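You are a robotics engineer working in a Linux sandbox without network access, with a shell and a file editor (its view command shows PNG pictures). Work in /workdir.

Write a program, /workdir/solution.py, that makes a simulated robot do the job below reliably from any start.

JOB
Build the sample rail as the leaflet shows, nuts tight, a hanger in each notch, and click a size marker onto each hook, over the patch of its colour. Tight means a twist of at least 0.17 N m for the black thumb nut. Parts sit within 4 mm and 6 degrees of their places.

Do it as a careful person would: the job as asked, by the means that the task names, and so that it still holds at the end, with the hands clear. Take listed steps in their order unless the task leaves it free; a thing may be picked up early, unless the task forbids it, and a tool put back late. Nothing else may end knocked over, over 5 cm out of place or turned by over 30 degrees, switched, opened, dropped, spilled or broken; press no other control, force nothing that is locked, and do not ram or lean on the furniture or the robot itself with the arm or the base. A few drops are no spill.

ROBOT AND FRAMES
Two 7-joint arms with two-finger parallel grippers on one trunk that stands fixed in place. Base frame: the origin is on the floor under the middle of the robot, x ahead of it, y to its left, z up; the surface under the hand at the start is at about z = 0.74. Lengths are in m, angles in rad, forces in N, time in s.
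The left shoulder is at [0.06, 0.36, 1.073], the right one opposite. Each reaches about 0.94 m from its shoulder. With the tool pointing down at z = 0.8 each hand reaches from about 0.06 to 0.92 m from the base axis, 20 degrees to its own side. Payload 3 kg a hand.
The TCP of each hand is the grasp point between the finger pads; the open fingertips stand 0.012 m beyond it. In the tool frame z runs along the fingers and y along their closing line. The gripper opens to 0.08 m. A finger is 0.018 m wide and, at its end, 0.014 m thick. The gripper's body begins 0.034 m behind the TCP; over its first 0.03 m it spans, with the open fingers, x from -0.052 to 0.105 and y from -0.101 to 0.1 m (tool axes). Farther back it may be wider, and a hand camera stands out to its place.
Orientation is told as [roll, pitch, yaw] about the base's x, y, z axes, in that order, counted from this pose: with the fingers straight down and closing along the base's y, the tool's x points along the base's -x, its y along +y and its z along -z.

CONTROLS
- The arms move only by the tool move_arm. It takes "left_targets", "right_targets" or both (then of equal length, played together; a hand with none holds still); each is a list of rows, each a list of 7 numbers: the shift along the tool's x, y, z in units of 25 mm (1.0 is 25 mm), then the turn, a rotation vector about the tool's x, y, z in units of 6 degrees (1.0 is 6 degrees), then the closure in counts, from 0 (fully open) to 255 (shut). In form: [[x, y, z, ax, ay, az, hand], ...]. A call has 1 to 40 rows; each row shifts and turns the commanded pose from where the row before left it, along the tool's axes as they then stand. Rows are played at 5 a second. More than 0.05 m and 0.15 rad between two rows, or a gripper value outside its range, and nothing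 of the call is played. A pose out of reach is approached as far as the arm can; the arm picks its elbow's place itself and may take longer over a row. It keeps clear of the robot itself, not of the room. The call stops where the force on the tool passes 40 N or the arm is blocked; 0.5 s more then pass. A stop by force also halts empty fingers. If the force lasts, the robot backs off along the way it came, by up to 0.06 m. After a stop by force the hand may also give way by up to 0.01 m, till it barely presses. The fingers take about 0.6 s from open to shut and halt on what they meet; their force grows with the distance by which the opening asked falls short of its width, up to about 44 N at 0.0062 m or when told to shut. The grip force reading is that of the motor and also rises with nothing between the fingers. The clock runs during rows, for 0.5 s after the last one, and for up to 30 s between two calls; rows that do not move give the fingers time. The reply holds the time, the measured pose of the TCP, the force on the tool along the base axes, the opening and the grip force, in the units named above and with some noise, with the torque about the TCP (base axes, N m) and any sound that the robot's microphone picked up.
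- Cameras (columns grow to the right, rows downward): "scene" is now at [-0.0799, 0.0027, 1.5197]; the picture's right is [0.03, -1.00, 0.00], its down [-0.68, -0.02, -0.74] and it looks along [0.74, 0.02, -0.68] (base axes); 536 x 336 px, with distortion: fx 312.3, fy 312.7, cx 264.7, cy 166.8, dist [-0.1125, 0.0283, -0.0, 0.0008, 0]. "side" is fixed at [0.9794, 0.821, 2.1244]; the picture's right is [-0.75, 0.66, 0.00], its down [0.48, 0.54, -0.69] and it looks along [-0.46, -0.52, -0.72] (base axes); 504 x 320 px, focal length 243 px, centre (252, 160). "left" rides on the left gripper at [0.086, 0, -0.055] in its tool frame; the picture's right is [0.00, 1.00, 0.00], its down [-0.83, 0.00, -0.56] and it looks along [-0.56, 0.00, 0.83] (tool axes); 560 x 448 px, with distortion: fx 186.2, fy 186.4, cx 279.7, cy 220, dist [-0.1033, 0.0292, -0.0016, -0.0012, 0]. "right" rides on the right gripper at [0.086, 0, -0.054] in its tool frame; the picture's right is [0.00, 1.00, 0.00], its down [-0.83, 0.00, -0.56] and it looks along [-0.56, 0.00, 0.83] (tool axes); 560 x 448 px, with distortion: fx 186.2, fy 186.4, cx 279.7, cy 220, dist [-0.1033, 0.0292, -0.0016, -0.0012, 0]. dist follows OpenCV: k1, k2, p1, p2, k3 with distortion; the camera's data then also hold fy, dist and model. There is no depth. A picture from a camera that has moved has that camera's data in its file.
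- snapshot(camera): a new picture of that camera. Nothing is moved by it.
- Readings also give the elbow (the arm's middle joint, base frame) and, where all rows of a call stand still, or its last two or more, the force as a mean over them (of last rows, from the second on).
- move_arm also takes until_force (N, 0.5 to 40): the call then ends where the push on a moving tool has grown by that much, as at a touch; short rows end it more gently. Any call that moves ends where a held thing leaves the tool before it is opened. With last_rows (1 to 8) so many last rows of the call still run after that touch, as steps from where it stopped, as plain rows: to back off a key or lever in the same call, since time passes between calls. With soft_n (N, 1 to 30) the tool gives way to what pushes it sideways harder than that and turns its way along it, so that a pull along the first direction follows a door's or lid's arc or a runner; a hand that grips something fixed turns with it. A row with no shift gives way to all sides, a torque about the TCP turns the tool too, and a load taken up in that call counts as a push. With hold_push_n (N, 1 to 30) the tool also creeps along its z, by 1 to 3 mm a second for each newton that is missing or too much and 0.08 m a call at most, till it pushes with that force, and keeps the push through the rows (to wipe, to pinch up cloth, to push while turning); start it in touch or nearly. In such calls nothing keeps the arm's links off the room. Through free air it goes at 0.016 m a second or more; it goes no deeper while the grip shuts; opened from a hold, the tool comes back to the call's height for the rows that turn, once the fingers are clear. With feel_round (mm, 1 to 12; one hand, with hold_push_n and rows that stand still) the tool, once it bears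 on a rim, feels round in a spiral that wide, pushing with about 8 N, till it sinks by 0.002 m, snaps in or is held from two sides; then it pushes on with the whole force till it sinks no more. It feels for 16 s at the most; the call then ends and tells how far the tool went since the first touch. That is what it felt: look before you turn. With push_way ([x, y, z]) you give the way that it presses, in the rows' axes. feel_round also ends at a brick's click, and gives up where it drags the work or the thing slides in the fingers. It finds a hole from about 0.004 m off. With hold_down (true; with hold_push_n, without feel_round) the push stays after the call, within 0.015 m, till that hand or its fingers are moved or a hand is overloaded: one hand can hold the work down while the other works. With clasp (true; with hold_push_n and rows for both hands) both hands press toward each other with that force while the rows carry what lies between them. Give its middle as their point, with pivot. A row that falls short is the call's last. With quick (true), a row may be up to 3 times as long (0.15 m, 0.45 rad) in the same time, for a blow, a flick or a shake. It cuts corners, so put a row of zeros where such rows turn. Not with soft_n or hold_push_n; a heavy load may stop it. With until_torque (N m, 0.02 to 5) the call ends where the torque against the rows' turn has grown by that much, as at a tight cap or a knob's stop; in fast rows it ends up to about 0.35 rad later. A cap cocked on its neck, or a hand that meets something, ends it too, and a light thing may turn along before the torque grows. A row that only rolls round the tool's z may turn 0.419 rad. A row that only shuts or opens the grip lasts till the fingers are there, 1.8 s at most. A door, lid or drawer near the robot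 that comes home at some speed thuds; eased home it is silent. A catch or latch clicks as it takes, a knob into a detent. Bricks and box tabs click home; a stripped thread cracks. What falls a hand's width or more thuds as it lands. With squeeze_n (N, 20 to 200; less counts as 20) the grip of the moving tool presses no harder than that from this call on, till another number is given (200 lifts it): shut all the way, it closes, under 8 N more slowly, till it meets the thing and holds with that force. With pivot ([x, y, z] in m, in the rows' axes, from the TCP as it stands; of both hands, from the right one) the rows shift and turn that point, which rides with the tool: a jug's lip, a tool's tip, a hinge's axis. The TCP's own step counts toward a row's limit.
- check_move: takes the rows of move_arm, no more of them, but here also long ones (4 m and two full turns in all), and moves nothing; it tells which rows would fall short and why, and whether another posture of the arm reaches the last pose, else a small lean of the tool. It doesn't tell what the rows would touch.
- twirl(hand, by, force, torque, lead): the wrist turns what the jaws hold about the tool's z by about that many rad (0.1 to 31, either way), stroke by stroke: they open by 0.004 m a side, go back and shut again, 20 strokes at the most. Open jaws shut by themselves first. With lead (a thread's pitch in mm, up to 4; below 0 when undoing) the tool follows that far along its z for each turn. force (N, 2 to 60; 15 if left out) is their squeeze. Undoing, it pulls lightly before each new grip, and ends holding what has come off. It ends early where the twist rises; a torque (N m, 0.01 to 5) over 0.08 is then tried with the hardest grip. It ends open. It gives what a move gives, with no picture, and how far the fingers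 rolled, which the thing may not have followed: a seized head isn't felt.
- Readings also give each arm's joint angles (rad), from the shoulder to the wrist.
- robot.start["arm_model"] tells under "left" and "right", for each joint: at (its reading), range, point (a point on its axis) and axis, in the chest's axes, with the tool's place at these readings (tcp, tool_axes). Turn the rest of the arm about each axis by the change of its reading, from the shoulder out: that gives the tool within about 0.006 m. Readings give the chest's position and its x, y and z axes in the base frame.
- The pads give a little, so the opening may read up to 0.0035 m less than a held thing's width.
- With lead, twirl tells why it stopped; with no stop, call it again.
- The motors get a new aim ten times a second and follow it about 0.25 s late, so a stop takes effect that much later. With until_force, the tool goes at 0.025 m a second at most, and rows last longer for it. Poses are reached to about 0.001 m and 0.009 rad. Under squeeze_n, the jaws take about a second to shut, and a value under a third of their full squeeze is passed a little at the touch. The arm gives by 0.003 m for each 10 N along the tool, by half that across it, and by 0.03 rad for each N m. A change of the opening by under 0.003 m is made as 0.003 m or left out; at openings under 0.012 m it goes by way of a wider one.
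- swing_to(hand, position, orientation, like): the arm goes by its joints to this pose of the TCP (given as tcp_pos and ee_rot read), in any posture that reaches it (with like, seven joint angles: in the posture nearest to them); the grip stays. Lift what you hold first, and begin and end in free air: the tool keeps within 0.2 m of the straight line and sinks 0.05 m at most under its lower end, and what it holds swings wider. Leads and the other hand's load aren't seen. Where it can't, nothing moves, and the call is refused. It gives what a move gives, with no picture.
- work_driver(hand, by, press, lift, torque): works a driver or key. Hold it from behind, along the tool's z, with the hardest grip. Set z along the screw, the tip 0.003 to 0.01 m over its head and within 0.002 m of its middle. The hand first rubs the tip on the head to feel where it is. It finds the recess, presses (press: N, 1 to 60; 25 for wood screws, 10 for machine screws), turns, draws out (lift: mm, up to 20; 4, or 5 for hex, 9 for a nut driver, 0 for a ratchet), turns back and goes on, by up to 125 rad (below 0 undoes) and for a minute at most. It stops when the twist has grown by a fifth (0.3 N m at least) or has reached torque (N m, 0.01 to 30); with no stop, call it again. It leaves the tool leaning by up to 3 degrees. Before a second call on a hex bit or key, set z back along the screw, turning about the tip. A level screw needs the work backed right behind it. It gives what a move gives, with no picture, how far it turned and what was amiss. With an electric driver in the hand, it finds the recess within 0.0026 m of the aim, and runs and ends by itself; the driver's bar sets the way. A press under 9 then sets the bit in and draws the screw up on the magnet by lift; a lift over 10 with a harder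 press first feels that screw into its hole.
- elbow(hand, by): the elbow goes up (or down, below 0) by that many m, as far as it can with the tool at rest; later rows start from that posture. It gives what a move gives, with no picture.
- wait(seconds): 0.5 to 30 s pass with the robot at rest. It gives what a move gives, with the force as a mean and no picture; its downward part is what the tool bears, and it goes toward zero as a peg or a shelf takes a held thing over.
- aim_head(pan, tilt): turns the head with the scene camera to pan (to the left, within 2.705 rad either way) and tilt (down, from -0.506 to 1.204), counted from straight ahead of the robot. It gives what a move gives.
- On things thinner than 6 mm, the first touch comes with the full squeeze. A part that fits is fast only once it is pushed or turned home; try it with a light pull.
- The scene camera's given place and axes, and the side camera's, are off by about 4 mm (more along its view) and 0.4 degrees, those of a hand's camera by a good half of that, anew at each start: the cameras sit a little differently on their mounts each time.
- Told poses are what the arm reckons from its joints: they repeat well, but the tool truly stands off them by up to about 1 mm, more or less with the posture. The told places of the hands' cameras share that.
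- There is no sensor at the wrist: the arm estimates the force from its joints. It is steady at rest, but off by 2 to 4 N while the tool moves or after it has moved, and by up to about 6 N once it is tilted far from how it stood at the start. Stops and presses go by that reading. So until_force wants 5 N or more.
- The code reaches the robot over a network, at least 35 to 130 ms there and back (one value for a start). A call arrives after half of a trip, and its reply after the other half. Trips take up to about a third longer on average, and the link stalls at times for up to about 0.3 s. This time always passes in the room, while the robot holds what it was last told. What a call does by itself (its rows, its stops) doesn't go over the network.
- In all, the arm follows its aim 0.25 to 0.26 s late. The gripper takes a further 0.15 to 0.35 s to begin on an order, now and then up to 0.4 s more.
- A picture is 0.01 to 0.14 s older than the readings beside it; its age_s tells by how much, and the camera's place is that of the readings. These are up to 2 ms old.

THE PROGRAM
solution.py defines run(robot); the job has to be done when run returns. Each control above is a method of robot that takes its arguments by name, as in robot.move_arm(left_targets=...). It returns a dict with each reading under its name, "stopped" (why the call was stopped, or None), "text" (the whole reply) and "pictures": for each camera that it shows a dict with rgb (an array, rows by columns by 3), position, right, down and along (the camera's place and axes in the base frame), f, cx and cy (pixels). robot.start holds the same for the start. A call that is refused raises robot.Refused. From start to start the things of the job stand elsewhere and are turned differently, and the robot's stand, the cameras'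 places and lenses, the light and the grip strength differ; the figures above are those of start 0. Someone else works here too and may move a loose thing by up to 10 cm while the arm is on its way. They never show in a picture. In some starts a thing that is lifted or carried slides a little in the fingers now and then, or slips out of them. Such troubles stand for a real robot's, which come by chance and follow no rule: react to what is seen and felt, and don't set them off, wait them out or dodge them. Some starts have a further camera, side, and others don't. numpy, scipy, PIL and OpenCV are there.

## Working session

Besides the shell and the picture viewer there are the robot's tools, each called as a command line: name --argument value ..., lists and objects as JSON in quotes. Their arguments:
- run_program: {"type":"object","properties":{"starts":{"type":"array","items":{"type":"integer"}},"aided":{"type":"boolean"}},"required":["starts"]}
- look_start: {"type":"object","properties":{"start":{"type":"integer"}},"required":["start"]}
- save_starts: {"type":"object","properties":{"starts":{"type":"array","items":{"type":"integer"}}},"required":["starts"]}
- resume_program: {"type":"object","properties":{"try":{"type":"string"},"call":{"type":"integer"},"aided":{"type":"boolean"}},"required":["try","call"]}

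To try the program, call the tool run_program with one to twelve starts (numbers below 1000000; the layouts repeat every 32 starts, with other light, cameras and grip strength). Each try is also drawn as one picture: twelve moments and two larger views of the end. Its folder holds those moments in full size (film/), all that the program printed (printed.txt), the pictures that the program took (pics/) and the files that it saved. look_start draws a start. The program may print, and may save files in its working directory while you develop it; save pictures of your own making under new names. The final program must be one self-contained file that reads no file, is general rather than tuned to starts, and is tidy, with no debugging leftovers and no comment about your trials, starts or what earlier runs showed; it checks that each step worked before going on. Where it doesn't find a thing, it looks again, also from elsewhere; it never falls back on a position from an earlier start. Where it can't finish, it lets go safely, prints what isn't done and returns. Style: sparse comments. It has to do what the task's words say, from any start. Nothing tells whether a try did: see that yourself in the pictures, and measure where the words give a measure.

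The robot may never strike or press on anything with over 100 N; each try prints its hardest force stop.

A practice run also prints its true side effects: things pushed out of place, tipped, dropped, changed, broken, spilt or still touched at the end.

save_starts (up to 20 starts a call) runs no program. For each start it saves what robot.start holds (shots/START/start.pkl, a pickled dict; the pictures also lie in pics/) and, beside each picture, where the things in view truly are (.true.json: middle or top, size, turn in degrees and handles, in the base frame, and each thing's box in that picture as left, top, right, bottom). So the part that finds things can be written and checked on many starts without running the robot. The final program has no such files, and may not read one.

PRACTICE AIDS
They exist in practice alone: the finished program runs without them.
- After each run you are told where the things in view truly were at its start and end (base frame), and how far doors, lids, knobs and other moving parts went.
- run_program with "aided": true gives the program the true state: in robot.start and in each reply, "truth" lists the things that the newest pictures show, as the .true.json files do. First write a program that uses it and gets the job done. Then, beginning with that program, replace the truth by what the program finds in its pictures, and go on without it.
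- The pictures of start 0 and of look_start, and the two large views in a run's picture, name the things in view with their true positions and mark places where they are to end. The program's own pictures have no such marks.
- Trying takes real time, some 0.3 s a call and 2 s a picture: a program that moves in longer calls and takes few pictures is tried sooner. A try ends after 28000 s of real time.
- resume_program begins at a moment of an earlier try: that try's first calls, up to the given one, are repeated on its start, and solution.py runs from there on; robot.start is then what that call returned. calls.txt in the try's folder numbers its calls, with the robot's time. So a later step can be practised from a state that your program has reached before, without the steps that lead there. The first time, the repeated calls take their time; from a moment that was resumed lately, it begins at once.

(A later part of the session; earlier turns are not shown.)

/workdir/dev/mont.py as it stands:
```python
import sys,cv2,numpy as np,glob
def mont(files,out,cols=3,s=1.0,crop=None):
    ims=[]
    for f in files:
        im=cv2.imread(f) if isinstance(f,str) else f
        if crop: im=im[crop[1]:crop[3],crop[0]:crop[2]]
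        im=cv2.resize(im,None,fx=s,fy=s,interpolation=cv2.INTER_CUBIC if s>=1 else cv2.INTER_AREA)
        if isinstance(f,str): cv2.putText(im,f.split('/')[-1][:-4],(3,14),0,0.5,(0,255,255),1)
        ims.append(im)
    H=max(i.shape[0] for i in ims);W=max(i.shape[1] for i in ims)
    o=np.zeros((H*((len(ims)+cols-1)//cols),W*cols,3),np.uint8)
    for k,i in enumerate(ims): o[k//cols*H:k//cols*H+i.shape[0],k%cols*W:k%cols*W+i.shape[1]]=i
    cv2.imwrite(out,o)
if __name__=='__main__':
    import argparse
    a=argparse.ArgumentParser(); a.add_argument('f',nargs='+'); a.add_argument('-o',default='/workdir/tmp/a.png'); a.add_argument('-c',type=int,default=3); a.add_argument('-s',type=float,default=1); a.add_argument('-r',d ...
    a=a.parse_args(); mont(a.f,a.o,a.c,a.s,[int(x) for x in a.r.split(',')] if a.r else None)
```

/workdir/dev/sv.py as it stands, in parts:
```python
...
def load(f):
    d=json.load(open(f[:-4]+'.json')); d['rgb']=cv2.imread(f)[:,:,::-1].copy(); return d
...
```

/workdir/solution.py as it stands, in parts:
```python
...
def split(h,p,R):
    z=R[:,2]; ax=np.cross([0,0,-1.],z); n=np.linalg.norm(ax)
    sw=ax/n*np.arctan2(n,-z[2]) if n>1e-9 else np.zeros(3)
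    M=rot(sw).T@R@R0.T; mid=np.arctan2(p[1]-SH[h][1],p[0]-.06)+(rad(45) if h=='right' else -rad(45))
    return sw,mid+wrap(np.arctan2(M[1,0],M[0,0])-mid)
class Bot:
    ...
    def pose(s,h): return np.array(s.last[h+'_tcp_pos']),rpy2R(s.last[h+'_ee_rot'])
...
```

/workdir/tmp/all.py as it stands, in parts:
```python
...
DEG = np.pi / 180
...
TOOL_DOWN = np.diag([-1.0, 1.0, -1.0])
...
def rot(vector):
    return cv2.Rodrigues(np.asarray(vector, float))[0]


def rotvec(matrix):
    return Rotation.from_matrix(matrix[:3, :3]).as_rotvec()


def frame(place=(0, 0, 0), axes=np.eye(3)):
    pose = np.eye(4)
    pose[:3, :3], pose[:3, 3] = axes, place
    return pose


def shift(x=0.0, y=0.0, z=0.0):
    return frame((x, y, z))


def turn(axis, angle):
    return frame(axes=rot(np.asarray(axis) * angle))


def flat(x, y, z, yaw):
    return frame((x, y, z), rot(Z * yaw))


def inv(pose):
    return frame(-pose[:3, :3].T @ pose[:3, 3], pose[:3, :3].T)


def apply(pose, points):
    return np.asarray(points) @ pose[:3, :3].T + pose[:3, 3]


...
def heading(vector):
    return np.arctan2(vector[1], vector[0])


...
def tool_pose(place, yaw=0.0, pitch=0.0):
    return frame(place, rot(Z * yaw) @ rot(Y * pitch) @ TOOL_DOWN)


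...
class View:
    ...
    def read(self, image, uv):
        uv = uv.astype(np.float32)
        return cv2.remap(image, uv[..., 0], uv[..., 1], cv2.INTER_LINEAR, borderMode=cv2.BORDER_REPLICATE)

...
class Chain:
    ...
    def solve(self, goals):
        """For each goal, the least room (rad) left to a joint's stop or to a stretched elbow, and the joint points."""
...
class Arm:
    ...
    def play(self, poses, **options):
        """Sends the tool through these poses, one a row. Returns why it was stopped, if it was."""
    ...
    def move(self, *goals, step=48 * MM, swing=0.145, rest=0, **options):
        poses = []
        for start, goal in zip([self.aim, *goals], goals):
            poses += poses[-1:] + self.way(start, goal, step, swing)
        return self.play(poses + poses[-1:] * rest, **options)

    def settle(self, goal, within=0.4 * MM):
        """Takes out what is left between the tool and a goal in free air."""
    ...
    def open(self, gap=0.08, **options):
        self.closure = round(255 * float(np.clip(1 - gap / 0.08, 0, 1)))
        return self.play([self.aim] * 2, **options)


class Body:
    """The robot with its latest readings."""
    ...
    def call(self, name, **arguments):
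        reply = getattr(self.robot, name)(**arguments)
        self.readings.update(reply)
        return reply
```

```bash
cd /workdir && cat > tmp/k2.py <<'E'
import sys; sys.path.insert(0,'/workdir/dev')
from sv import *
class R: start=pickle.load(open('shots/0/start.pkl','rb'))
b=Body(R); a=b.right
for name,yaw,h in (('cam at bottom',0,0.135),('cam at stud',180,0.09),('cam at stud',180,0.12)):
  for tilt in (0,15,30):
    # post frame: z along post. lying: post z=+x base
    P=frame((0.62,-0.25,0.765),rot(Y*np.pi/2))
    G=frame(apply(P,(0,0,h)),rot(Y*tilt*DEG)@rot(Z*yaw*DEG)@TOOL_DOWN)
    pick=[a.chain.solve(shift(dx,dy)@G)[0][0] for dx,dy in((0,0),(0.05,0),(0,0.11),(0,-0.15))]
    print(name,h,'tilt',tilt,'pick',np.round(pick,2))
    g=inv(P)@G
    for k in range(4):
        T=[flat(x,y,0.75,k*np.pi/2)@g for x in (0.66,0.72) for y in(-0.24,-0.05,0.05,0.25)]
        print('    ',k,T[0][:3,2].round(2),np.round(a.chain.solve(T)[0],2))
E
python3 tmp/k2.py
```

```text
cam at bottom 0.135 tilt 0 pick [0.83 0.66 0.75 0.85]
     0 [ 1.  0. -0.] [-0.9  -0.17 -0.27 -0.24 -0.77 -0.04 -0.3  -0.11]
     1 [ 0.  1. -0.] [ 0.93  0.91  0.83  0.48  0.78  0.76  0.68 -3.06]
     2 [-1.  0. -0.] [-24.44 -26.9  -29.83 -37.3  -34.13 -35.67 -37.57 -42.95]
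     3 [-0. -1. -0.] [ -0.21 -10.85 -31.4  -37.84  -0.19 -30.24 -33.16 -40.13]
cam at bottom 0.135 tilt 15 pick [ 0.66 -2.87  0.43  0.69]
     0 [ 0.97  0.   -0.26] [-0.62  0.07  0.14 -0.09 -0.5   0.07  0.13  0.13]
     1 [ 0.    0.97 -0.26] [1.06 1.02 0.94 0.59 0.91 0.87 0.78 0.03]
     2 [-0.97  0.   -0.26] [-28.28 -16.53 -20.07 -30.16 -28.48 -26.36 -28.43 -35.95]
     3 [-0.   -0.97 -0.26] [ -0.2   -4.46 -32.24 -30.51  -0.22 -16.54 -38.97 -33.63]
cam at bottom 0.135 tilt 30 pick [ -5.33 -16.79 -10.69  -3.42]
     0 [ 0.87  0.   -0.5 ] [-0.28  0.17  0.31  0.24 -0.17  0.22  0.46  0.18]
     1 [ 0.    0.87 -0.5 ] [ 1.13  1.1   1.    0.62  1.01  0.95  0.85 -1.22]
     2 [-0.87  0.   -0.5 ] [ -8.65 -29.52 -40.3  -32.3  -31.31 -22.78 -27.43 -34.46]
     3 [-0.   -0.87 -0.5 ] [ -0.23  -0.23 -16.59 -32.21  -0.22  -9.42 -35.2  -34.53]
cam at stud 0.09 tilt 0 pick [0.67 0.66 0.83 0.44]
     0 [ 1.  0. -0.] [-0.41  0.52  0.74  0.4  -0.5   0.53  0.68 -1.87]
     1 [ 0.  1. -0.] [ 0.82  0.8   0.73  0.41  0.68  0.66  0.58 -0.96]
     2 [-1.  0. -0.] [-25.84 -29.23 -32.94 -42.62 -36.67 -39.43 -42.14 -49.41]
     3 [-0. -1. -0.] [  0.62 -14.15 -30.18 -43.33   0.4  -34.66 -33.33 -46.34]
cam at stud 0.09 tilt 15 pick [0.64 0.62 0.74 0.46]
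     0 [ 0.97  0.   -0.26] [-0.58  0.01  0.83  0.49 -0.49  0.07  0.03 -1.4 ]
     1 [ 0.    0.97 -0.26] [ 0.95  0.92  0.84  0.5   0.81  0.78  0.69 -7.38]
     2 [-0.97  0.   -0.26] [-37.25 -17.33 -20.8  -31.29 -26.45 -26.3  -29.33 -38.02]
     3 [-0.   -0.97 -0.26] [  0.77  -6.49 -34.04 -31.72   0.59 -18.57 -39.64 -35.2 ]
cam at stud 0.09 tilt 30 pick [ 0.54 -6.68  0.23  0.46]
     0 [ 0.87  0.   -0.5 ] [-0.33  0.14  0.4   0.54 -0.21  0.2   0.43 -1.78]
     1 [ 0.    0.87 -0.5 ] [ 1.06  1.    0.91  0.55  0.92  0.86  0.76 -2.85]
     2 [-0.87  0.   -0.5 ] [ -9.08 -33.06 -39.32 -32.87 -31.93 -23.   -27.77 -34.32]
     3 [-0.   -0.87 -0.5 ] [  0.91   0.29 -17.21 -32.76   0.75 -10.36 -35.23 -34.69]
cam at stud 0.12 tilt 0 pick [0.67 0.66 0.79 0.45]
     0 [ 1.  0. -0.] [-0.41  0.49  0.71  0.48 -0.49  0.47  0.72  0.01]
     1 [ 0.  1. -0.] [ 0.89  0.88  0.81  0.49  0.75  0.74  0.66 -6.64]
     2 [-1.  0. -0.] [-25.73 -29.3  -33.23 -43.31 -36.42 -39.77 -42.78 -50.26]
     3 [-0. -1. -0.] [  0.69 -11.85 -30.8  -44.09   0.49 -32.51 -33.85 -47.2 ]
cam at stud 0.12 tilt 15 pick [0.64 0.26 0.58 0.46]
     0 [ 0.97  0.   -0.26] [-0.55  0.52  0.81  0.57 -0.46  0.13  0.62  0.16]
     1 [ 0.    0.97 -0.26] [ 1.02  0.99  0.91  0.57  0.88  0.85  0.76 -1.93]
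     2 [-0.97  0.   -0.26] [-29.94 -16.1  -20.35 -31.84 -26.41 -27.12 -30.24 -38.98]
     3 [-0.   -0.97 -0.26] [  0.84  -5.11 -32.75 -32.41   0.66 -17.11 -29.58 -35.93]
cam at stud 0.12 tilt 30 pick [ -0.35 -13.52  -7.28   0.22]
     0 [ 0.87  0.   -0.5 ] [-0.29  0.16  0.69  0.58 -0.18  0.21  0.49  0.13]
     1 [ 0.    0.87 -0.5 ] [ 1.13  1.07  0.98  0.59  0.98  0.92  0.82 -2.56]
     2 [-0.87  0.   -0.5 ] [ -8.68 -30.7  -40.59 -31.9  -32.62 -27.85 -26.65 -33.46]
     3 [-0.   -0.87 -0.5 ] [  0.97   0.34 -16.68 -31.63   0.8   -9.7  -35.3  -33.93]
```

```bash
cd /workdir && cat > dev/build.py <<'E'
"""build.py [test.py]: solution.py from src/*.py (+ dev helpers and a test); without a test the #dev lines are stripped"""
import sys,glob
src=''.join(open(f).read() for f in sorted(glob.glob('/workdir/src/*.py')))
if len(sys.argv)>1: src+='\n\n'+open('/workdir/dev/helpers.py').read()+''.join('\n\n'+open(f).read() for f in sys.argv[1:])
else: src=''.join(l for l in src.splitlines(True) if not l.rstrip().endswith('#dev'))
compile(src,'solution.py','exec'); open('/workdir/solution.py','w').write(src); print(len(src.splitlines()),'lines')
E
cat > dev/helpers.py <<'E'
def fmt(T): return '%s %s'%(np.round(T[:3,3]*1e3,1),np.round(Rotation.from_matrix(T[:3,:3]).as_euler('xyz',degrees=True),1))
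def tell(a,tag=''):
    r=a.body.readings; h=a.side; known=('time','left_','right_','chest','head','left joints','right joints','taken')
    print(tag,r['time'],r[h+'_tcp_pos'],'e',np.round((a.pose-a.aim)[:3,3]*1e3,1),np.round(rotvec(a.pose@inv(a.aim))*1e3).astype(int),'F',r[h+'_ft_force'],r[h+'_wrist_torque'],'g',r[h+'_finger_gap'],r[h+'_gripper_force'],[l for l in r['text'].split('\n') if not l.startswith(known)])
def truths(b,name): return [t for t in b.readings.get('truth',[]) if name in t['name']]
def tr(b,name):
    for t in truths(b,name): print('   T',t['name'],t['centre'],t['yaw'],t['tilt'])
def snap(b,c): return b.call('snapshot',camera=c)['pictures'][c]
E
mkdir -p tests && cat > tests/t1.py <<'E'
def walk(b):
    t=truths(b,'foot')[0]; F=flat(*t['centre'][:2],0.74,t['yaw']*DEG)
    b.right.move(tool_pose((0.5,-0.45,1.05)))
    def act(a,e,spin,tilt,moves):
        nonlocal F
        G=shift(e*SOCKET_X,0,0.028)@turn(Z,spin*DEG)@turn(Y,tilt*DEG)@frame(axes=TOOL_DOWN)
        print('room',a.chain.solve(F@G)[0])
        a.open(0.05); a.move(shift(z=0.15)@F@G); tell(a,'above'); a.move(F@G); tell(a,'at'); a.open(0,squeeze_n=200); tell(a,'shut')
        up=shift(z=0.008); a.move(up@F@G,step=0.004); tell(a,'up')
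        for kind,v in moves:
            if kind=='d': P=[F@shift(x=v*t) for t in np.linspace(0,1,2+int(abs(v)/0.015))[1:]]
            else: P=[F@shift(x=-e*0.172)@turn(Z,v*DEG*t)@shift(x=e*0.172) for t in np.linspace(0,1,2+int(abs(v)/3))[1:]]
            a.play([up@p@G for p in P]); F=P[-1]; tell(a,kind); snap(b,'scene'); tr(b,'foot'); print('   want',fmt(F))
        a.move(F@G,step=0.004); a.open(0.05); tell(a,'open'); a.move(shift(z=0.15)@F@G); snap(b,'scene'); tr(b,'foot')
    act(b.left,1,180,0,[('t',15),('d',0.09)])
    act(b.left,-1,180,-30,[('t',-40)])
    b.left.move(tool_pose((0.5,0.45,1.05)))
    act(b.right,-1,-90,0,[('t',-15)])
    b.right.move(tool_pose((0.5,-0.45,1.05)))

def posts(b):
    t=truths(b,'foot')[0]; F=flat(*t['centre'][:2],0.74,t['yaw']*DEG); a=b.right
    P=sorted(truths(b,'post'),key=lambda t:-t['centre'][1])
    b.left.move(tool_pose((0.45,0.45,1.05)))
    for t,e in zip(P,(-1,1)):
        L=flat(*t['centre'],(t['yaw']+90)*DEG)@turn(Y,np.pi/2)@shift(z=-0.093)
        g=shift(0,0,0.14)@turn(Y,-np.pi/2)@turn(Y,10*DEG)@frame(axes=TOOL_DOWN)
        G=shift(z=0.002)@L@g; g=inv(L)@G
        a.open(0.04); a.move(shift(z=0.1)@G); snap(b,'right'); a.move(G); a.settle(G); snap(b,'right'); a.open(0); tell(a,'shut')
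        a.move(shift(z=0.22)@G); snap(b,'right'); tell(a,'lifted')
        S=F@shift(e*SOCKET_X,0,SOCKET_TOP)@turn(Z,np.pi)
        print(a.chain.solve(S@g)[0], (S@g)[:3,2])
        a.move(shift(z=0.08)@S@g); tell(a,'over'); a.move(shift(z=0.006)@S@g); a.settle(shift(z=0.006)@S@g); tell(a,'near'); snap(b,'right'); snap(b,'scene'); tr(b,'post')
        for k in range(8):
            s=a.move(shift(z=-0.005)@a.aim,step=0.0025,rest=2,until_force=15); tell(a,'down')
            if s: break
        snap(b,'scene'); tr(b,'post')
        a.open(0.04); tell(a,'open'); a.move(a.aim@shift(z=-0.06)); snap(b,'right'); tr(b,'post'); a.move(shift(z=0.1)@a.aim)

def run(robot):
    b=Body(robot)
    (walk if truths(b,'foot')[0]['yaw']>0 else posts)(b)
E
python3 dev/build.py tests/t1.py
```

```text
507 lines
```

run_program --starts '[0,2]' --aided true

```text
start 0: the program ran to its end; ended at 57 s after 38 calls; force stops 1, the hardest at 40 N; side effects: rail foot on the floor; picture: runs/008_start0/film.png
truly, at the start (base frame, m): rail foot middle [0.762, 0.08, 0.759], turned 147.0 degrees; rail post middle [0.713, -0.25, 0.765], turned -90.0 degrees; rail post middle [0.713, -0.298, 0.765], turned -90.0 degrees; notched rail middle [0.731, -0.137, 0.749], turned -1.0 degrees; small hanger middle [0.734, 0.453, 0.812], turned 1.0 degrees; small hanger middle [0.734, 0.417, 0.812], turned 1.0 degrees; small hanger middle [0.735, 0.381, 0.812], turned 1.0 degrees; small hanger middle [0.736, 0.345, 0.812], turned 1.0 degrees; small hanger middle [0.737, 0.309, 0.812], turned 1.0 degrees; small hanger middle [0.738, 0.273, 0.812], turned 1.0 degrees; black thumb nut middle [0.832, -0.273, 0.754], turned -174.0 degrees; black thumb nut middle [0.85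, -0.321, 0.754], turned -88.0 degrees; yellow size marker middle [0.897, -0.314, 0.756], turned 62.0 degrees; orange size marker middle [0.62, -0.355, 0.758], turned 0.0 degrees; red size marker middle [0.808, -0.382, 0.756], turned -32.0 degrees; purple size marker middle [0.68, -0.369, 0.756], turned -45.0 degrees
truly, at the end (base frame, m): rail foot middle [0.536, -0.055, 0.019], turned -74.0 degrees; rail post middle [0.697, -0.293, 0.765], turned -80.0 degrees; rail post middle [0.705, -0.341, 0.765], turned -80.0 degrees; notched rail middle [0.685, -0.21, 0.749], turned 11.0 degrees; small hanger middle [0.734, 0.453, 0.812], turned 1.0 degrees; small hanger middle [0.734, 0.417, 0.812], turned 1.0 degrees; small hanger middle [0.735, 0.381, 0.812], turned 1.0 degrees; small hanger middle [0.736, 0.345, 0.812], turned 1.0 degrees; small hanger middle [0.737, 0.309, 0.812], turned 1.0 degrees; small hanger middle [0.738, 0.273, 0.812], turned 1.0 degrees; black thumb nut middle [0.818, -0.295, 0.754], turned -164.0 degrees; black thumb nut middle [0.844, -0.339, 0.754], turned -77.0 degrees; yellow size marker middle [0.889, -0.323, 0.756], turned 73.0 degrees; orange size marker middle [0.624, -0.413, 0.758], turned 10.0 degrees; red size marker middle [0.814, -0.406, 0.756], turned -22.0 degrees; purple size marker middle [0.685, -0.416, 0.756], turned -34.0 degrees
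.05, 0.49, 0.01] g 0.027 43.9 []
up 10.0 [0.6368, 0.1618, 0.7708] e [-1.1  1.2 -5.2] [4 6 0] F [1.8, -2.9, -13.3] [-0.08, 0.31, 0.07] g 0.027 43.9 []
t 11.9 [0.5999, 0.0861, 0.7724] e [-2.   0.9 -3.6] [ 2  6 14] F [-2.8, 0.6, -9.7] [0.48, -0.1, 0.64] g 0.027 44.2 []
   T rail foot [0.742, 0.042, 0.761] 163.0 0
   want [742.7  39.5 740. ] [  0.   0. 162.]
d 14.1 [0.5182, 0.1115, 0.7747] e [ 1.9 -1.5 -1.3] [-2 -5  3] F [5.4, -3.8, -12.3] [0.5, 0.05, -0.3] g 0.027 43.8 []
   T rail foot [0.666, 0.065, 0.759] 162.0 0
   want [657.1  67.3 740. ] [  0.   0. 162.]
open 16.9 [0.5158, 0.1131, 0.7685] e [-0.5  0.1  0.5] [ 2 -1  2] F [0.9, -0.1, -0.4] [0.01, 0.03, 0.0] g 0.0498 0.0 []
   T rail foot [0.666, 0.065, 0.758] 162.0 1
room [0.62176799]
above 21.6 [0.7967, 0.0221, 0.9172] e [-1.1  0.5 -0.8] [-1  2  4] F [-1.3, -1.4, -2.0] [0.11, -0.13, 0.19] g 0.0498 0.1 []
at 23.2 [0.7975, 0.0217, 0.768] e [-0.3  0.1  0. ] [-2 -1  4] F [-0.5, -0.7, -1.4] [-0.12, -0.08, 0.01] g 0.0498 0.1 []
shut 24.6 [0.7976, 0.022, 0.7679] e [-0.2  0.4 -0.1] [ 2 -2  3] F [-0.4, -0.7, -0.9] [-0.02, -0.17, -0.01] g 0.027 44.4 []
up 25.9 [0.797, 0.0227, 0.7701] e [-0.8  1.1 -5.9] [ 3 -9  4] F [-1.7, -1.9, -14.3] [0.29, -0.58, 0.05] g 0.027 44.3 []
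t 29.3 [0.6631, -0.1487, 0.7721] e [ 0.   2.2 -3.9] [ 11 -11  19] F [-5.6, 4.9, -13.3] [-0.05, -0.51, 0.5] g 0.027 44.1 []
   T rail foot [0.584, -0.029, 0.758] 124.0 2
   want [584.6 -25.4 740. ] [  0.   0. 122.]
open 32.9 [0.6632, -0.1487, 0.772] e [0.1 2.2 4. ] [11  0 27] F [-0.3, -1.9, -2.0] [0.1, -0.01, 0.16] g 0.0502 0.0 []
   T rail foot [0.584, -0.03, 0.758] 124.0 2
room [0.99522044]
above 42.2 [0.6631, -0.1524, 0.9185] e [ 0.  -1.5  0.5] [ 2  4 -2] F [-1.7, 1.0, 0.1] [-0.27, -0.12, 0.03] g 0.0502 0.2 []
at 44.4 [0.6634, -0.1509, 0.768] e [0.3 0.  0. ] [ 1 -2 -2] F [-1.6, 1.0, -0.5] [-0.11, -0.09, 0.19] g 0.0502 0.0 []
shut 46.4 [0.6641, -0.1522, 0.768] e [ 1.  -1.3  0. ] [-8 -5  8] F [0.2, -1.6, -0.7] [-0.81, -0.52, 0.39] g 0.0274 43.3 []
up 47.6 [0.6616, -0.1521, 0.77] e [-1.5 -1.2 -6. ] [-14  -6  16] F [-3.9, -3.0, -10.7] [-0.28, -0.61, 0.87] g 0.0274 42.7 []
t 49.4 [0.5853, -0.1836, 0.7752] e [-1.8  2.  -0.8] [-22 -14  24] F [-1.9, 4.7, -12.9] [-0.61, -0.36, 0.76] g 0.0277 43.8 []
   T rail foot [0.541, -0.043, 0.758] 108.0 10
   want [543.8 -44.  740. ] [  0.   0. 107.]
open 53.0 [0.5859, -0.1832, 0.777] e [-1.2  2.4  9. ] [-39 -16  28] F [-4.1, -0.7, 4.8] [0.08, 0.0, 0.16] g 0.0502 0.3 []
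   T rail foot [0.52, -0.084, 0.066] -71.0 42

start 2: the program ran to its end; ended at 80 s after 63 calls; force stops 3, the hardest at 55 N; side effects: none; picture: runs/008_start2/film.png
truly, at the start (base frame, m): rail foot middle [0.72, 0.043, 0.759], turned -88.0 degrees; rail post middle [0.752, -0.251, 0.765], turned -92.0 degrees; rail post middle [0.75, -0.299, 0.765], turned -92.0 degrees; notched rail middle [0.795, -0.204, 0.765], turned -2.0 degrees; small hanger middle [0.829, 0.453, 0.812], turned -10.0 degrees; small hanger middle [0.823, 0.417, 0.812], turned -10.0 degrees; small hanger middle [0.816, 0.382, 0.812], turned -10.0 degrees; small hanger middle [0.81, 0.346, 0.812], turned -10.0 degrees; small hanger middle [0.803, 0.311, 0.812], turned -10.0 degrees; small hanger middle [0.797, 0.276, 0.812], turned -10.0 degrees; black thumb nut middle [0.904, -0.253, 0.754], turned 178.0 degrees; black thumb nut middle [0.807, -0.385, 0.754], turned -18.0 degrees; yellow size marker middle [0.8, -0.339, 0.756], turned -90.0 degrees; orange size marker middle [0.631, -0.304, 0.756], turned 37.0 degrees; red size marker middle [0.871, -0.359, 0.758], turned -2.0 degrees; purple size marker middle [0.768, -0.41, 0.75], turned -162.0 degrees
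truly, at the end (base frame, m): rail foot middle [0.72, 0.043, 0.759], turned -88.0 degrees; rail post middle [0.714, 0.191, 0.842], turned 2.0 degrees; rail post middle [0.777, -0.201, 0.785], turned -165.0 degrees; notched rail middle [0.795, -0.206, 0.766], turned -2.0 degrees; small hanger middle [0.829, 0.453, 0.812], turned -10.0 degrees; small hanger middle [0.823, 0.417, 0.812], turned -10.0 degrees; small hanger middle [0.816, 0.382, 0.812], turned -10.0 degrees; small hanger middle [0.81, 0.346, 0.812], turned -10.0 degrees; small hanger middle [0.803, 0.311, 0.812], turned -10.0 degrees; small hanger middle [0.797, 0.276, 0.812], turned -10.0 degrees; black thumb nut middle [0.904, -0.253, 0.754], turned 178.0 degrees; black thumb nut middle [0.807, -0.385, 0.754], turned -18.0 degrees; yellow size marker middle [0.8, -0.339, 0.756], turned -92.0 degrees; orange size marker middle [0.632, -0.304, 0.756], turned 37.0 degrees; red size marker middle [0.872, -0.359, 0.758], turned -2.0 degrees; purple size marker middle [0.768, -0.41, 0.75], turned -162.0 degrees
truly, parts that move: dispatch carton front flap turns from -90 (shut) to 60 (open) degrees: 6 at the start, 6 to 6 on the way, 6 at the end
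.0 ['stops so far: 1, the hardest at 40 N']
   T rail post [0.714, 0.191, 0.842] 2.0 0
   T rail post [0.75, -0.298, 0.765] -92.0 90
shut 51.6 [0.7994, -0.3037, 0.7778] e [ 0.6 -4.3  0.8] [-4 -1 -1] F [-8.5, -1.6, 22.6] [-0.65, -0.29, -0.36] g 0.0177 27.9 ['stops so far: 3, the hardest at 55 N']
lifted 53.4 [0.7963, -0.3055, 0.9759] e [ -0.7  -4.9 -11.1] [17  8  4] F [-0.5, 0.7, -0.9] [-0.18, -0.19, 0.09] g 0.0177 28.1 []
[0.90986834] [-0.03436929  0.98420783 -0.17364818]
over 58.3 [0.724, -0.1124, 0.9915] e [-1.2 -5.5 -7.5] [18  7  2] F [-0.3, 0.9, -3.7] [0.43, -0.18, -0.26] g 0.0177 28.2 ['stops so far: 3, the hardest at 55 N']
near 62.1 [0.7252, -0.1073, 0.9252] e [0. 0. 0.] [0 0 0] F [0.1, -1.1, -4.5] [0.54, -0.05, -0.12] g 0.0177 28.1 ['stops so far: 3, the hardest at 55 N']
   T rail post [0.714, 0.191, 0.842] 2.0 0
   T rail post [0.725, -0.095, 0.876] 2.0 1
down 64.0 [0.7251, -0.107, 0.9207] e [-0.1  0.3  0.5] [1 0 0] F [-0.6, -0.7, -1.3] [0.49, -0.05, -0.11] g 0.0177 28.1 ['stops so far: 3, the hardest at 55 N']
down 65.7 [0.7255, -0.1061, 0.9208] e [0.3 1.2 5.6] [-3  1  2] F [-2.0, -1.5, 11.3] [0.34, 0.06, -0.13] g 0.0177 28.7 ['stops so far: 3, the hardest at 55 N']
down 67.3 [0.726, -0.1062, 0.9206] e [ 0.8  1.1 10.4] [ 1 -1  3] F [-3.3, -3.0, 22.8] [0.41, 0.12, -0.14] g 0.0177 27.8 ['stops so far: 3, the hardest at 55 N']
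down 68.9 [0.7264, -0.1064, 0.9162] e [ 1.2  0.9 11. ] [ 4 -3  3] F [-2.4, -1.6, 23.2] [0.39, 0.11, -0.18] g 0.0177 28.0 ['stops so far: 3, the hardest at 55 N']
down 70.5 [0.7263, -0.1067, 0.9098] e [1.1 0.6 9.6] [ 3 -3  0] F [-0.8, -2.3, 19.6] [0.47, 0.03, -0.09] g 0.0177 28.4 ['stops so far: 3, the hardest at 55 N']
down 72.2 [0.7265, -0.1068, 0.9074] e [ 1.3  0.5 12.2] [ 2 -4  1] F [-1.5, -1.6, 24.7] [0.32, 0.04, -0.08] g 0.0177 28.1 ['stops so far: 3, the hardest at 55 N']
down 73.8 [0.7267, -0.1069, 0.9019] e [ 1.5  0.4 11.7] [ 2 -4  1] F [-1.7, -2.8, 23.3] [0.38, -0.04, -0.13] g 0.0177 28.0 ['stops so far: 3, the hardest at 55 N']
down 75.4 [0.727, -0.1067, 0.8974] e [ 1.8  0.6 12.2] [ 3 -4  1] F [-2.4, -2.8, 23.6] [0.46, 0.11, -0.16] g 0.0177 27.9 ['stops so far: 3, the hardest at 55 N']
   T rail post [0.714, 0.191, 0.842] 2.0 0
   T rail post [0.726, -0.096, 0.872] 2.0 0
open 77.5 [0.7274, -0.1071, 0.8974] e [ 2.2  0.2 12.2] [ 1 -4  0] F [-0.3, -1.5, -1.2] [0.38, -0.12, -0.2] g 0.0396 0.0 ['stops so far: 3, the hardest at 55 N']
   T rail post [0.714, 0.191, 0.842] 2.0 0
   T rail post [0.728, -0.151, 0.851] 2.0 32
```

```bash
cd /workdir; ls -la --time-style=full-iso runs/*_start[02]/printed.txt runs/00[89]*/pics/000_scene.png | tail
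```

```text
-rw-r--r-- 1 agent agent   5158 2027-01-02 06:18:26.402598426 +0000 runs/003_start0/printed.txt
-rw-r--r-- 1 agent agent   2282 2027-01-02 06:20:11.232307470 +0000 runs/004_start0/printed.txt
-rw-r--r-- 1 agent agent   3912 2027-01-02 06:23:28.458611166 +0000 runs/005_start0/printed.txt
-rw-r--r-- 1 agent agent   4149 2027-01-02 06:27:44.575058306 +0000 runs/006_start0/printed.txt
-rw-r--r-- 1 agent agent    463 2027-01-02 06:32:26.242633849 +0000 runs/007_start0/printed.txt
-rw-r--r-- 1 agent agent 250365 1970-01-01 00:00:00.000000000 +0000 runs/008_start0/pics/000_scene.png
-rw-r--r-- 1 agent agent   2834 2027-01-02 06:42:57.202660462 +0000 runs/008_start0/printed.txt
-rw-r--r-- 1 agent agent 298177 1970-01-01 00:00:00.000000000 +0000 runs/008_start2/pics/000_scene.png
-rw-r--r-- 1 agent agent   4706 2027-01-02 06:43:49.766662679 +0000 runs/008_start2/printed.txt
```

```bash
cd /workdir; cut -c1-230 runs/008_start2/printed.txt | head -24; cat runs/008_start2/calls.txt | sed -n 28,42p | tr '\n' ';'
```

```text
shut 11.3 [0.8005, -0.2523, 0.7679] e [ 0.5 -0.1 -0.1] [ 0 -2  0] F [-0.1, 1.5, 4.7] [-0.16, 0.16, 0.03] g 0.0179 27.8 ['stops so far: 1, the hardest at 40 N']
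lifted 12.9 [0.7985, -0.2535, 0.9838] e [-0.5 -0.9 -3.2] [-2  0  1] F [-0.3, 0.4, -1.6] [-0.19, -0.07, 0.11] g 0.0179 28.1 []
[0.55802965] [-0.03436929  0.98420783 -0.17364818]
over 18.1 [0.7141, 0.1881, 0.9955] e [-0.8 -0.8 -3.5] [-1  3  3] F [-0.6, -1.6, -3.0] [0.44, -0.01, -0.17] g 0.0179 28.0 ['stops so far: 1, the hardest at 40 N']
near 21.6 [0.7153, 0.1886, 0.9245] e [0. 0. 0.] [0 0 0] F [-1.3, -1.2, -2.8] [0.37, 0.06, -0.3] g 0.0179 28.0 ['stops so far: 1, the hardest at 40 N']
   T rail post [0.715, 0.192, 0.876] 2.0 0
   T rail post [0.75, -0.298, 0.765] -92.0 90
down 23.4 [0.7145, 0.1883, 0.9202] e [-0.8 -0.3  0.7] [ 1  0 -1] F [0.8, -0.6, -4.0] [0.33, 0.11, -0.1] g 0.0179 27.7 ['stops so far: 1, the hardest at 40 N']
down 25.1 [0.7145, 0.1886, 0.9152] e [-0.8  0.   0.7] [ 0  2 -1] F [-1.8, -0.6, -3.3] [0.2, 0.18, -0.17] g 0.0179 27.9 ['stops so far: 1, the hardest at 40 N']
down 26.7 [0.7143, 0.1883, 0.9101] e [-1.  -0.3  0.6] [ 0  2 -1] F [-3.3, -0.8, -2.4] [0.25, 0.05, -0.4] g 0.0179 27.9 ['stops so far: 1, the hardest at 40 N']
down 28.3 [0.7143, 0.1885, 0.9059] e [-1.  -0.1  1.4] [ 1  1 -2] F [-1.5, -0.4, -2.8] [0.3, 0.11, -0.28] g 0.0179 28.2 ['stops so far: 1, the hardest at 40 N']
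down 29.9 [0.7144, 0.1885, 0.9011] e [-0.9 -0.1  1.6] [1 0 0] F [-2.0, 0.2, -0.8] [0.06, 0.03, -0.35] g 0.0179 28.4 ['stops so far: 1, the hardest at 40 N']
down 31.6 [0.7146, 0.1888, 0.8961] e [-0.7  0.2  1.6] [0 2 1] F [-0.2, -1.7, -3.2] [0.38, 0.11, -0.1] g 0.0179 27.7 ['stops so far: 1, the hardest at 40 N']
down 33.2 [0.7144, 0.1885, 0.8909] e [-0.9 -0.1  1.4] [ 1  1 -2] F [0.0, 0.5, -2.9] [0.32, 0.13, -0.04] g 0.0179 27.9 ['stops so far: 1, the hardest at 40 N']
down 34.8 [0.7146, 0.1886, 0.8908] e [-0.7  0.   6.3] [0 2 2] F [-2.2, -1.3, 6.8] [0.32, 0.22, -0.08] g 0.0179 28.0 ['stops so far: 1, the hardest at 40 N']
   T rail post [0.714, 0.191, 0.842] 2.0 0
   T rail post [0.75, -0.298, 0.765] -92.0 90
open 36.8 [0.7145, 0.1886, 0.8908] e [-0.8  0.   6.3] [1 2 0] F [-0.3, 0.8, -2.5] [0.45, 0.08, -0.1] g 0.04 0.0 ['stops so far: 1, the hardest at 40 N']
   T rail post [0.714, 0.191, 0.842] 2.0 0
   T rail post [0.75, -0.298, 0.765] -92.0 90
shut 51.6 [0.7994, -0.3037, 0.7778] e [ 0.6 -4.3  0.8] [-4 -1 -1] F [-8.5, -1.6, 22.6] [-0.65, -0.29, -0.36] g 0.0177 27.9 ['stops so far: 3, the hardest at 55 N']
lifted 53.4 [0.7963, -0.3055, 0.9759] e [ -0.7  -4.9 -11.1] [17  8  4] F [-0.5, 0.7, -0.9] [-0.18, -0.19, 0.09] g 0.0177 28.1 []
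[0.90986834] [-0.03436929  0.98420783 -0.17364818]
over 58.3 [0.724, -0.1124, 0.9915] e [-1.2 -5.5 -7.5] [18  7  2] F [-0.3, 0.9, -3.7] [0.43, -0.18, -0.26] g 0.0177 28.2 ['stops so far: 3, the hardest at 55 N']
28 35.0 s snapshot;29 36.8 s move_arm;30 38.0 s move_arm;31 38.1 s snapshot;32 39.4 s move_arm;33 40.4 s move_arm;34 45.2 s move_arm;35 45.3 s snapshot;36 46.8 s move_arm;37 47.8 s move_arm;38 49.0 s move_arm;39 50.0 s move_arm;40 50.1 s snapshot;41 51.6 s move_arm;42 53.4 s move_arm;
```

View /workdir/runs/008_start2/film.png

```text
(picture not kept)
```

```bash
cd /workdir; ls runs/008_start2/pics/*.png | tr '\n' ' '; python3 dev/mont.py $(ls runs/008_start2/pics/*_right.png | sed -n '2,5p;7,8p') -c 3 -s 1.1
```

```text
runs/008_start2/pics/000_left.png runs/008_start2/pics/000_right.png runs/008_start2/pics/000_scene.png runs/008_start2/pics/000_side.png runs/008_start2/pics/005_right.png runs/008_start2/pics/010_right.png runs/008_start2/pics/014_right.png runs/008_start2/pics/021_right.png runs/008_start2/pics/022_scene.png runs/008_start2/pics/033_scene.png runs/008_start2/pics/036_right.png runs/008_start2/pics/041_right.png runs/008_start2/pics/047_right.png runs/008_start2/pics/051_right.png runs/008_start2/pics/058_right.png runs/008_start2/pics/059_scene.png runs/008_start2/pics/070_scene.png runs/008_start2/pics/073_right.png 
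```

View /workdir/tmp/a.png

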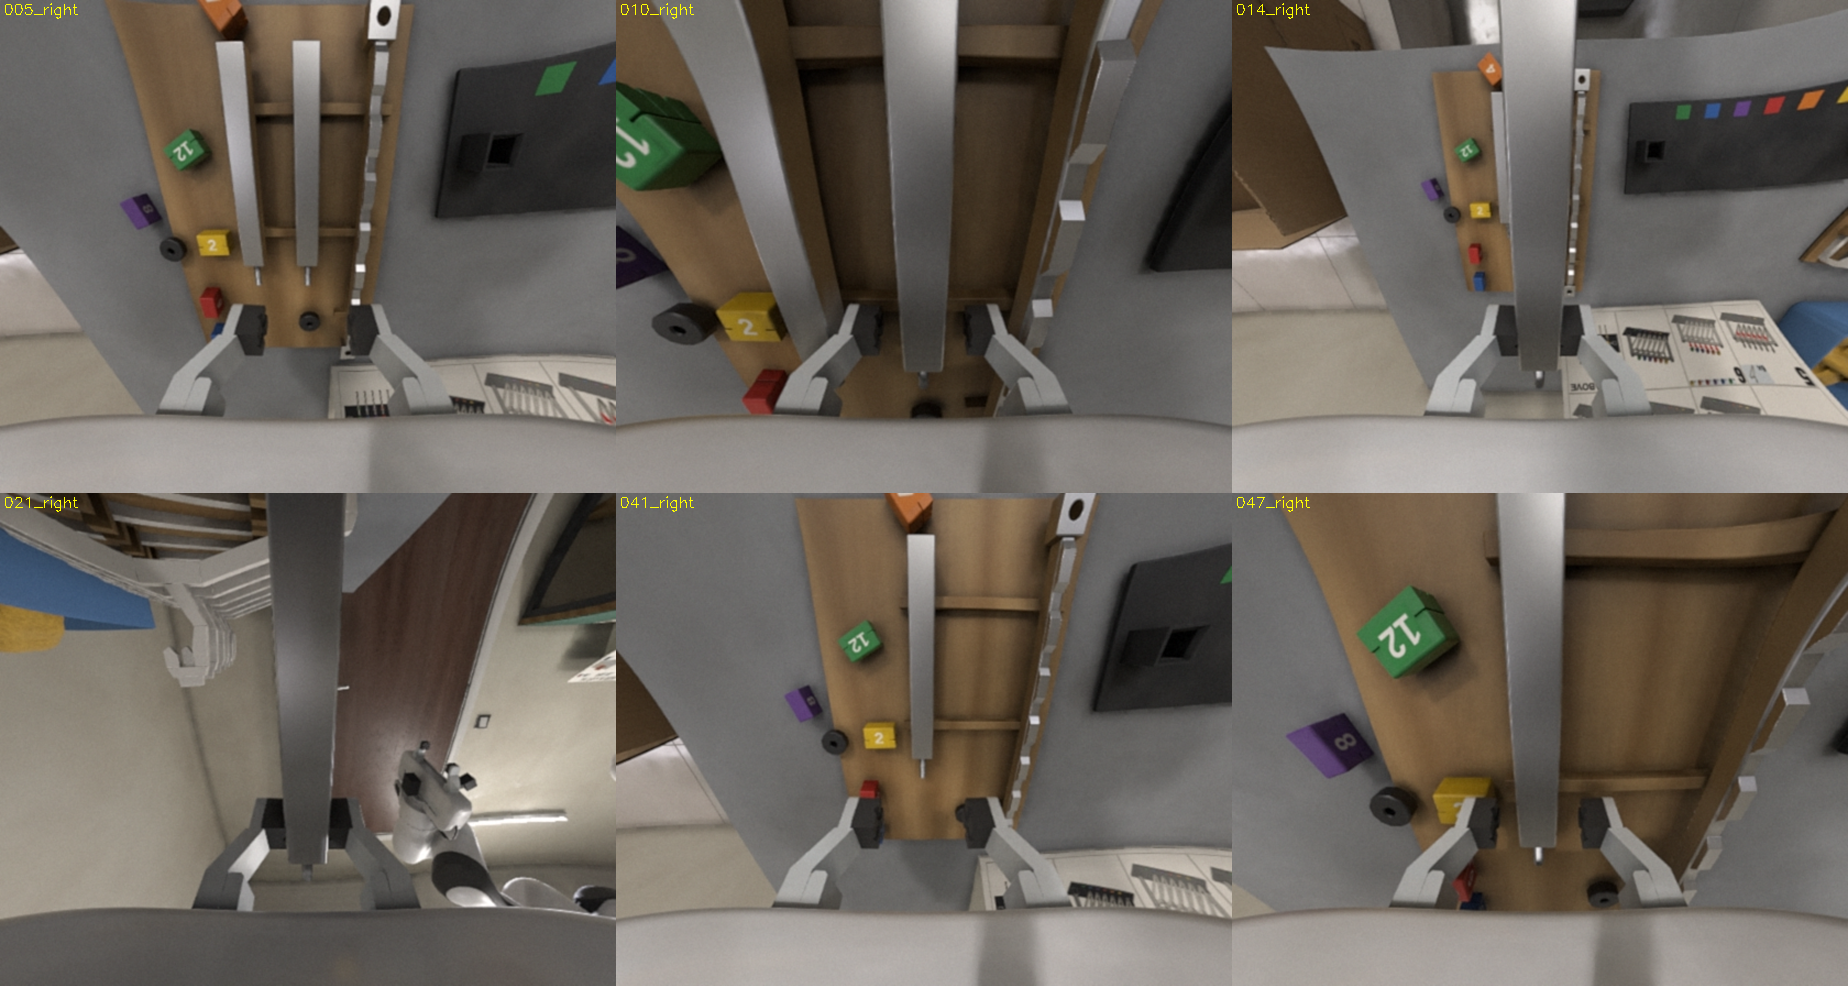

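```bash
cd /workdir
cat > tests/t2.py <<'E'
import os,pickle
def run(robot):
    print(os.getcwd(),os.listdir('.'),os.path.exists('/workdir/shots'),list(robot.start))
    b=Body(robot); a=b.right; snap(b,'scene')
    t=truths(b,'foot')[0]; F=flat(*t['centre'][:2],0.74,t['yaw']*DEG)
    t=sorted(truths(b,'post'),key=lambda t:t['centre'][1])[0]
    L=flat(*t['centre'],(t['yaw']+90)*DEG)@turn(Y,np.pi/2)@shift(z=-0.093)
    g=shift(0,0,0.148)@turn(Y,-np.pi/2)@turn(Y,10*DEG)@frame(axes=TOOL_DOWN)
    G=shift(z=0.004)@L@g; g=inv(L)@G
    a.open(0.026); a.move(shift(z=0.1)@G); a.settle(shift(z=0.1)@G); a.move(G,step=0.02); a.settle(G); a.open(0); tell(a,'shut')
    a.move(shift(z=0.22)@G)
    S=F@shift(SOCKET_X,0,SOCKET_TOP)@turn(Z,np.pi)
    a.move(shift(z=0.06)@S@g); a.move(shift(z=0.006)@S@g); a.settle(shift(z=0.006)@S@g); tell(a,'near')
    a.move(shift(z=-0.045)@a.aim,step=0.005,until_force=8); tell(a,'down')
    a.open(0.04); tell(a,'open'); a.move(a.aim@shift(z=-0.06)); snap(b,'right'); tr(b,'post'); a.move(shift(z=0.1)@a.aim)
    t=truths(b,'notched')[0] if truths(b,'notched') else None
    snap(b,'scene'); t=truths(b,'notched')[0]; print(t)
    R=flat(*t['centre'][:2],0.756,t['yaw']*DEG); g=shift(0,0,0.016)@frame(axes=TOOL_DOWN)
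    a.open(0.03); a.move(shift(z=0.1)@R@g); a.settle(shift(z=0.1)@R@g); snap(b,'right'); a.move(shift(z=0.03)@R@g,step=0.02); snap(b,'right'); a.move(R@g,step=0.01); a.settle(R@g); a.open(0); tell(a,'rail shut')
    a.move(shift(z=0.22)@R@g); snap(b,'right'); tr(b,'notched')
    P=[np.array(t['centre']) for t in truths(b,'post')]; snap(b,'scene'); P=sorted([np.array(t['centre']) for t in truths(b,'post')],key=lambda p:p[1]); print(P)
    S=flat(*((P[0]+P[1])/2)[:2],0.909,heading(P[1]-P[0]))
    print(a.chain.solve(S@g)[0])
    a.move(shift(z=0.06)@S@g); a.move(shift(z=0.032)@S@g); a.settle(shift(z=0.032)@S@g); tell(a,'near'); snap(b,'right'); tr(b,'notched'); tr(b,'post')
    a.move(shift(z=-0.036)@a.aim,step=0.005,until_force=8); tell(a,'down'); snap(b,'right'); tr(b,'notched')
    a.open(0.03); a.move(shift(z=0.08)@a.aim); snap(b,'right'); tr(b,'notched'); tr(b,'post')
E
python3 dev/build.py tests/t2.py
```

```text
491 lines
```

resume_program --try "008_start2" --call 33 --aided true

```text
start 2: the program ran to its end; ended at 100 s after 50 calls; force stops 2, the hardest at 46 N; side effects: none; picture: runs/009_start2/film.png
truly, at the start (base frame, m): rail foot middle [0.72, 0.043, 0.759], turned -88.0 degrees; rail post middle [0.752, -0.251, 0.765], turned -92.0 degrees; rail post middle [0.75, -0.299, 0.765], turned -92.0 degrees; notched rail middle [0.795, -0.204, 0.765], turned -2.0 degrees; small hanger middle [0.829, 0.453, 0.812], turned -10.0 degrees; small hanger middle [0.823, 0.417, 0.812], turned -10.0 degrees; small hanger middle [0.816, 0.382, 0.812], turned -10.0 degrees; small hanger middle [0.81, 0.346, 0.812], turned -10.0 degrees; small hanger middle [0.803, 0.311, 0.812], turned -10.0 degrees; small hanger middle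 [0.797, 0.276, 0.812], turned -10.0 degrees; black thumb nut middle [0.904, -0.253, 0.754], turned 178.0 degrees; black thumb nut middle [0.807, -0.385, 0.754], turned -18.0 degrees; yellow size marker middle [0.8, -0.339, 0.756], turned -90.0 degrees; orange size marker middle [0.631, -0.304, 0.756], turned 37.0 degrees; red size marker middle [0.871, -0.359, 0.758], turned -2.0 degrees; purple size marker middle [0.768, -0.41, 0.75], turned -162.0 degrees
truly, at the end (base frame, m): rail foot middle [0.72, 0.043, 0.759], turned -88.0 degrees; rail post middle [0.714, 0.189, 0.842], turned 2.0 degrees; rail post middle [0.773, -0.096, 0.758], turned -82.0 degrees; notched rail middle [0.749, 0.046, 0.887], turned 104.0 degrees; small hanger middle [0.829, 0.453, 0.812], turned -10.0 degrees; small hanger middle [0.823, 0.417, 0.812], turned -10.0 degrees; small hanger middle [0.816, 0.382, 0.812], turned -10.0 degrees; small hanger middle [0.81, 0.346, 0.812], turned -10.0 degrees; small hanger middle [0.803, 0.311, 0.812], turned -10.0 degrees; small hanger middle [0.797, 0.276, 0.812], turned -10.0 degrees; black thumb nut middle [0.904, -0.253, 0.754], turned 178.0 degrees; rail leaflet middle [1.104, -0.015, 0.873], turned -91.0 degrees; hanger rack middle [0.813, 0.364, 0.753], turned -100.0 degrees; rail parts board middle [0.793, -0.282, 0.748], turned -92.0 degrees
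'.link', 'solution.py', 'printed.txt'] True ['stopped', 'text', 'time', 'left_tcp_pos', 'left_ee_rot', 'left_ft_force', 'left_mean force', 'left_wrist_torque', 'left_finger_gap', 'left_gripper_force', 'left_joint angles', 'left_elbow', 'right_tcp_pos', 'right_ee_rot', 'right_ft_force', 'right_mean force', 'right_wrist_torque', 'right_finger_gap', 'right_gripper_force', 'right_joint angles', 'right_elbow', "right joints allow a turn about the tool's z of", 'chest position', 'chest axes', 'head pan, tilt', 'stops so far', 'truth', 'pictures', 'arm_model']
shut 55.4 [0.8082, -0.3, 0.7766] e [-0.3 -0.5  0.2] [8 7 0] F [-3.1, 0.1, 4.7] [-0.2, -0.11, -0.07] g 0.0177 28.8 ['stops so far: 2, the hardest at 46 N']
near 65.5 [0.7257, -0.1093, 0.9328] e [0. 0. 0.] [0 0 0] F [0.1, -2.4, -1.8] [0.38, -0.01, -0.26] g 0.0177 27.3 ['stops so far: 2, the hardest at 46 N']
down 66.7 [0.726, -0.1087, 0.9299] e [0. 0. 0.] [0 0 0] F [-1.1, -2.2, -1.7] [0.29, -0.12, -0.4] g 0.0177 28.0 ['stops so far: 2, the hardest at 46 N', "stopped in row 3 (right hand): the force on the tool changed by as much as was asked; the commanded pose now lies on the row's line, as far along as the tool got"]
open 68.1 [0.7251, -0.109, 0.9299] e [-0.9 -0.3  0. ] [0 0 0] F [-0.1, -1.5, -1.4] [0.35, -0.06, -0.32] g 0.0396 0.0 ['stops so far: 2, the hardest at 46 N']
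   T rail post [0.714, 0.191, 0.842] 2.0 0
   T rail post [0.728, -0.172, 0.829] 2.0 55
{'name': 'notched rail', 'centre': [0.795, -0.204, 0.765], 'size': [0.318, 0.018, 0.018], 'yaw': -2.0, 'tilt': 0, 'foot_top_z': [0.756, 0.774]}
rail shut 86.2 [0.7953, -0.2037, 0.7716] e [ 0.7  0.2 -0.1] [  2 -10   0] F [-1.3, 0.7, -0.3] [-0.39, -0.24, -0.01] g 0.0087 27.9 ['stops so far: 2, the hardest at 46 N']
   T notched rail [0.794, -0.204, 0.986] -2.0 0
[array([ 0.773, -0.096,  0.758]), array([0.714, 0.191, 0.842])]
[0.28411381]
near 95.1 [0.7439, 0.0476, 0.9577] e [0. 0. 0.] [0 0 0] F [1.4, 0.3, -1.2] [-0.24, 0.17, -0.04] g 0.0085 27.9 ['stops so far: 2, the hardest at 46 N']
   T notched rail [0.744, 0.047, 0.951] 102.0 0
   T rail post [0.714, 0.191, 0.842] 2.0 0
   T rail post [0.773, -0.096, 0.758] -82.0 90
down 97.4 [0.744, 0.0476, 0.9223] e [0.1 0.  0.6] [7 1 0] F [-0.3, -1.2, 2.2] [0.23, -0.01, 0.12] g 0.0087 28.6 ['stops so far: 2, the hardest at 46 N']
   T notched rail [0.744, 0.047, 0.916] 102.0 1
   T notched rail [0.749, 0.046, 0.887] 104.0 13
   T rail post [0.714, 0.189, 0.842] 2.0 2
   T rail post [0.773, -0.096, 0.758] -82.0 90
```

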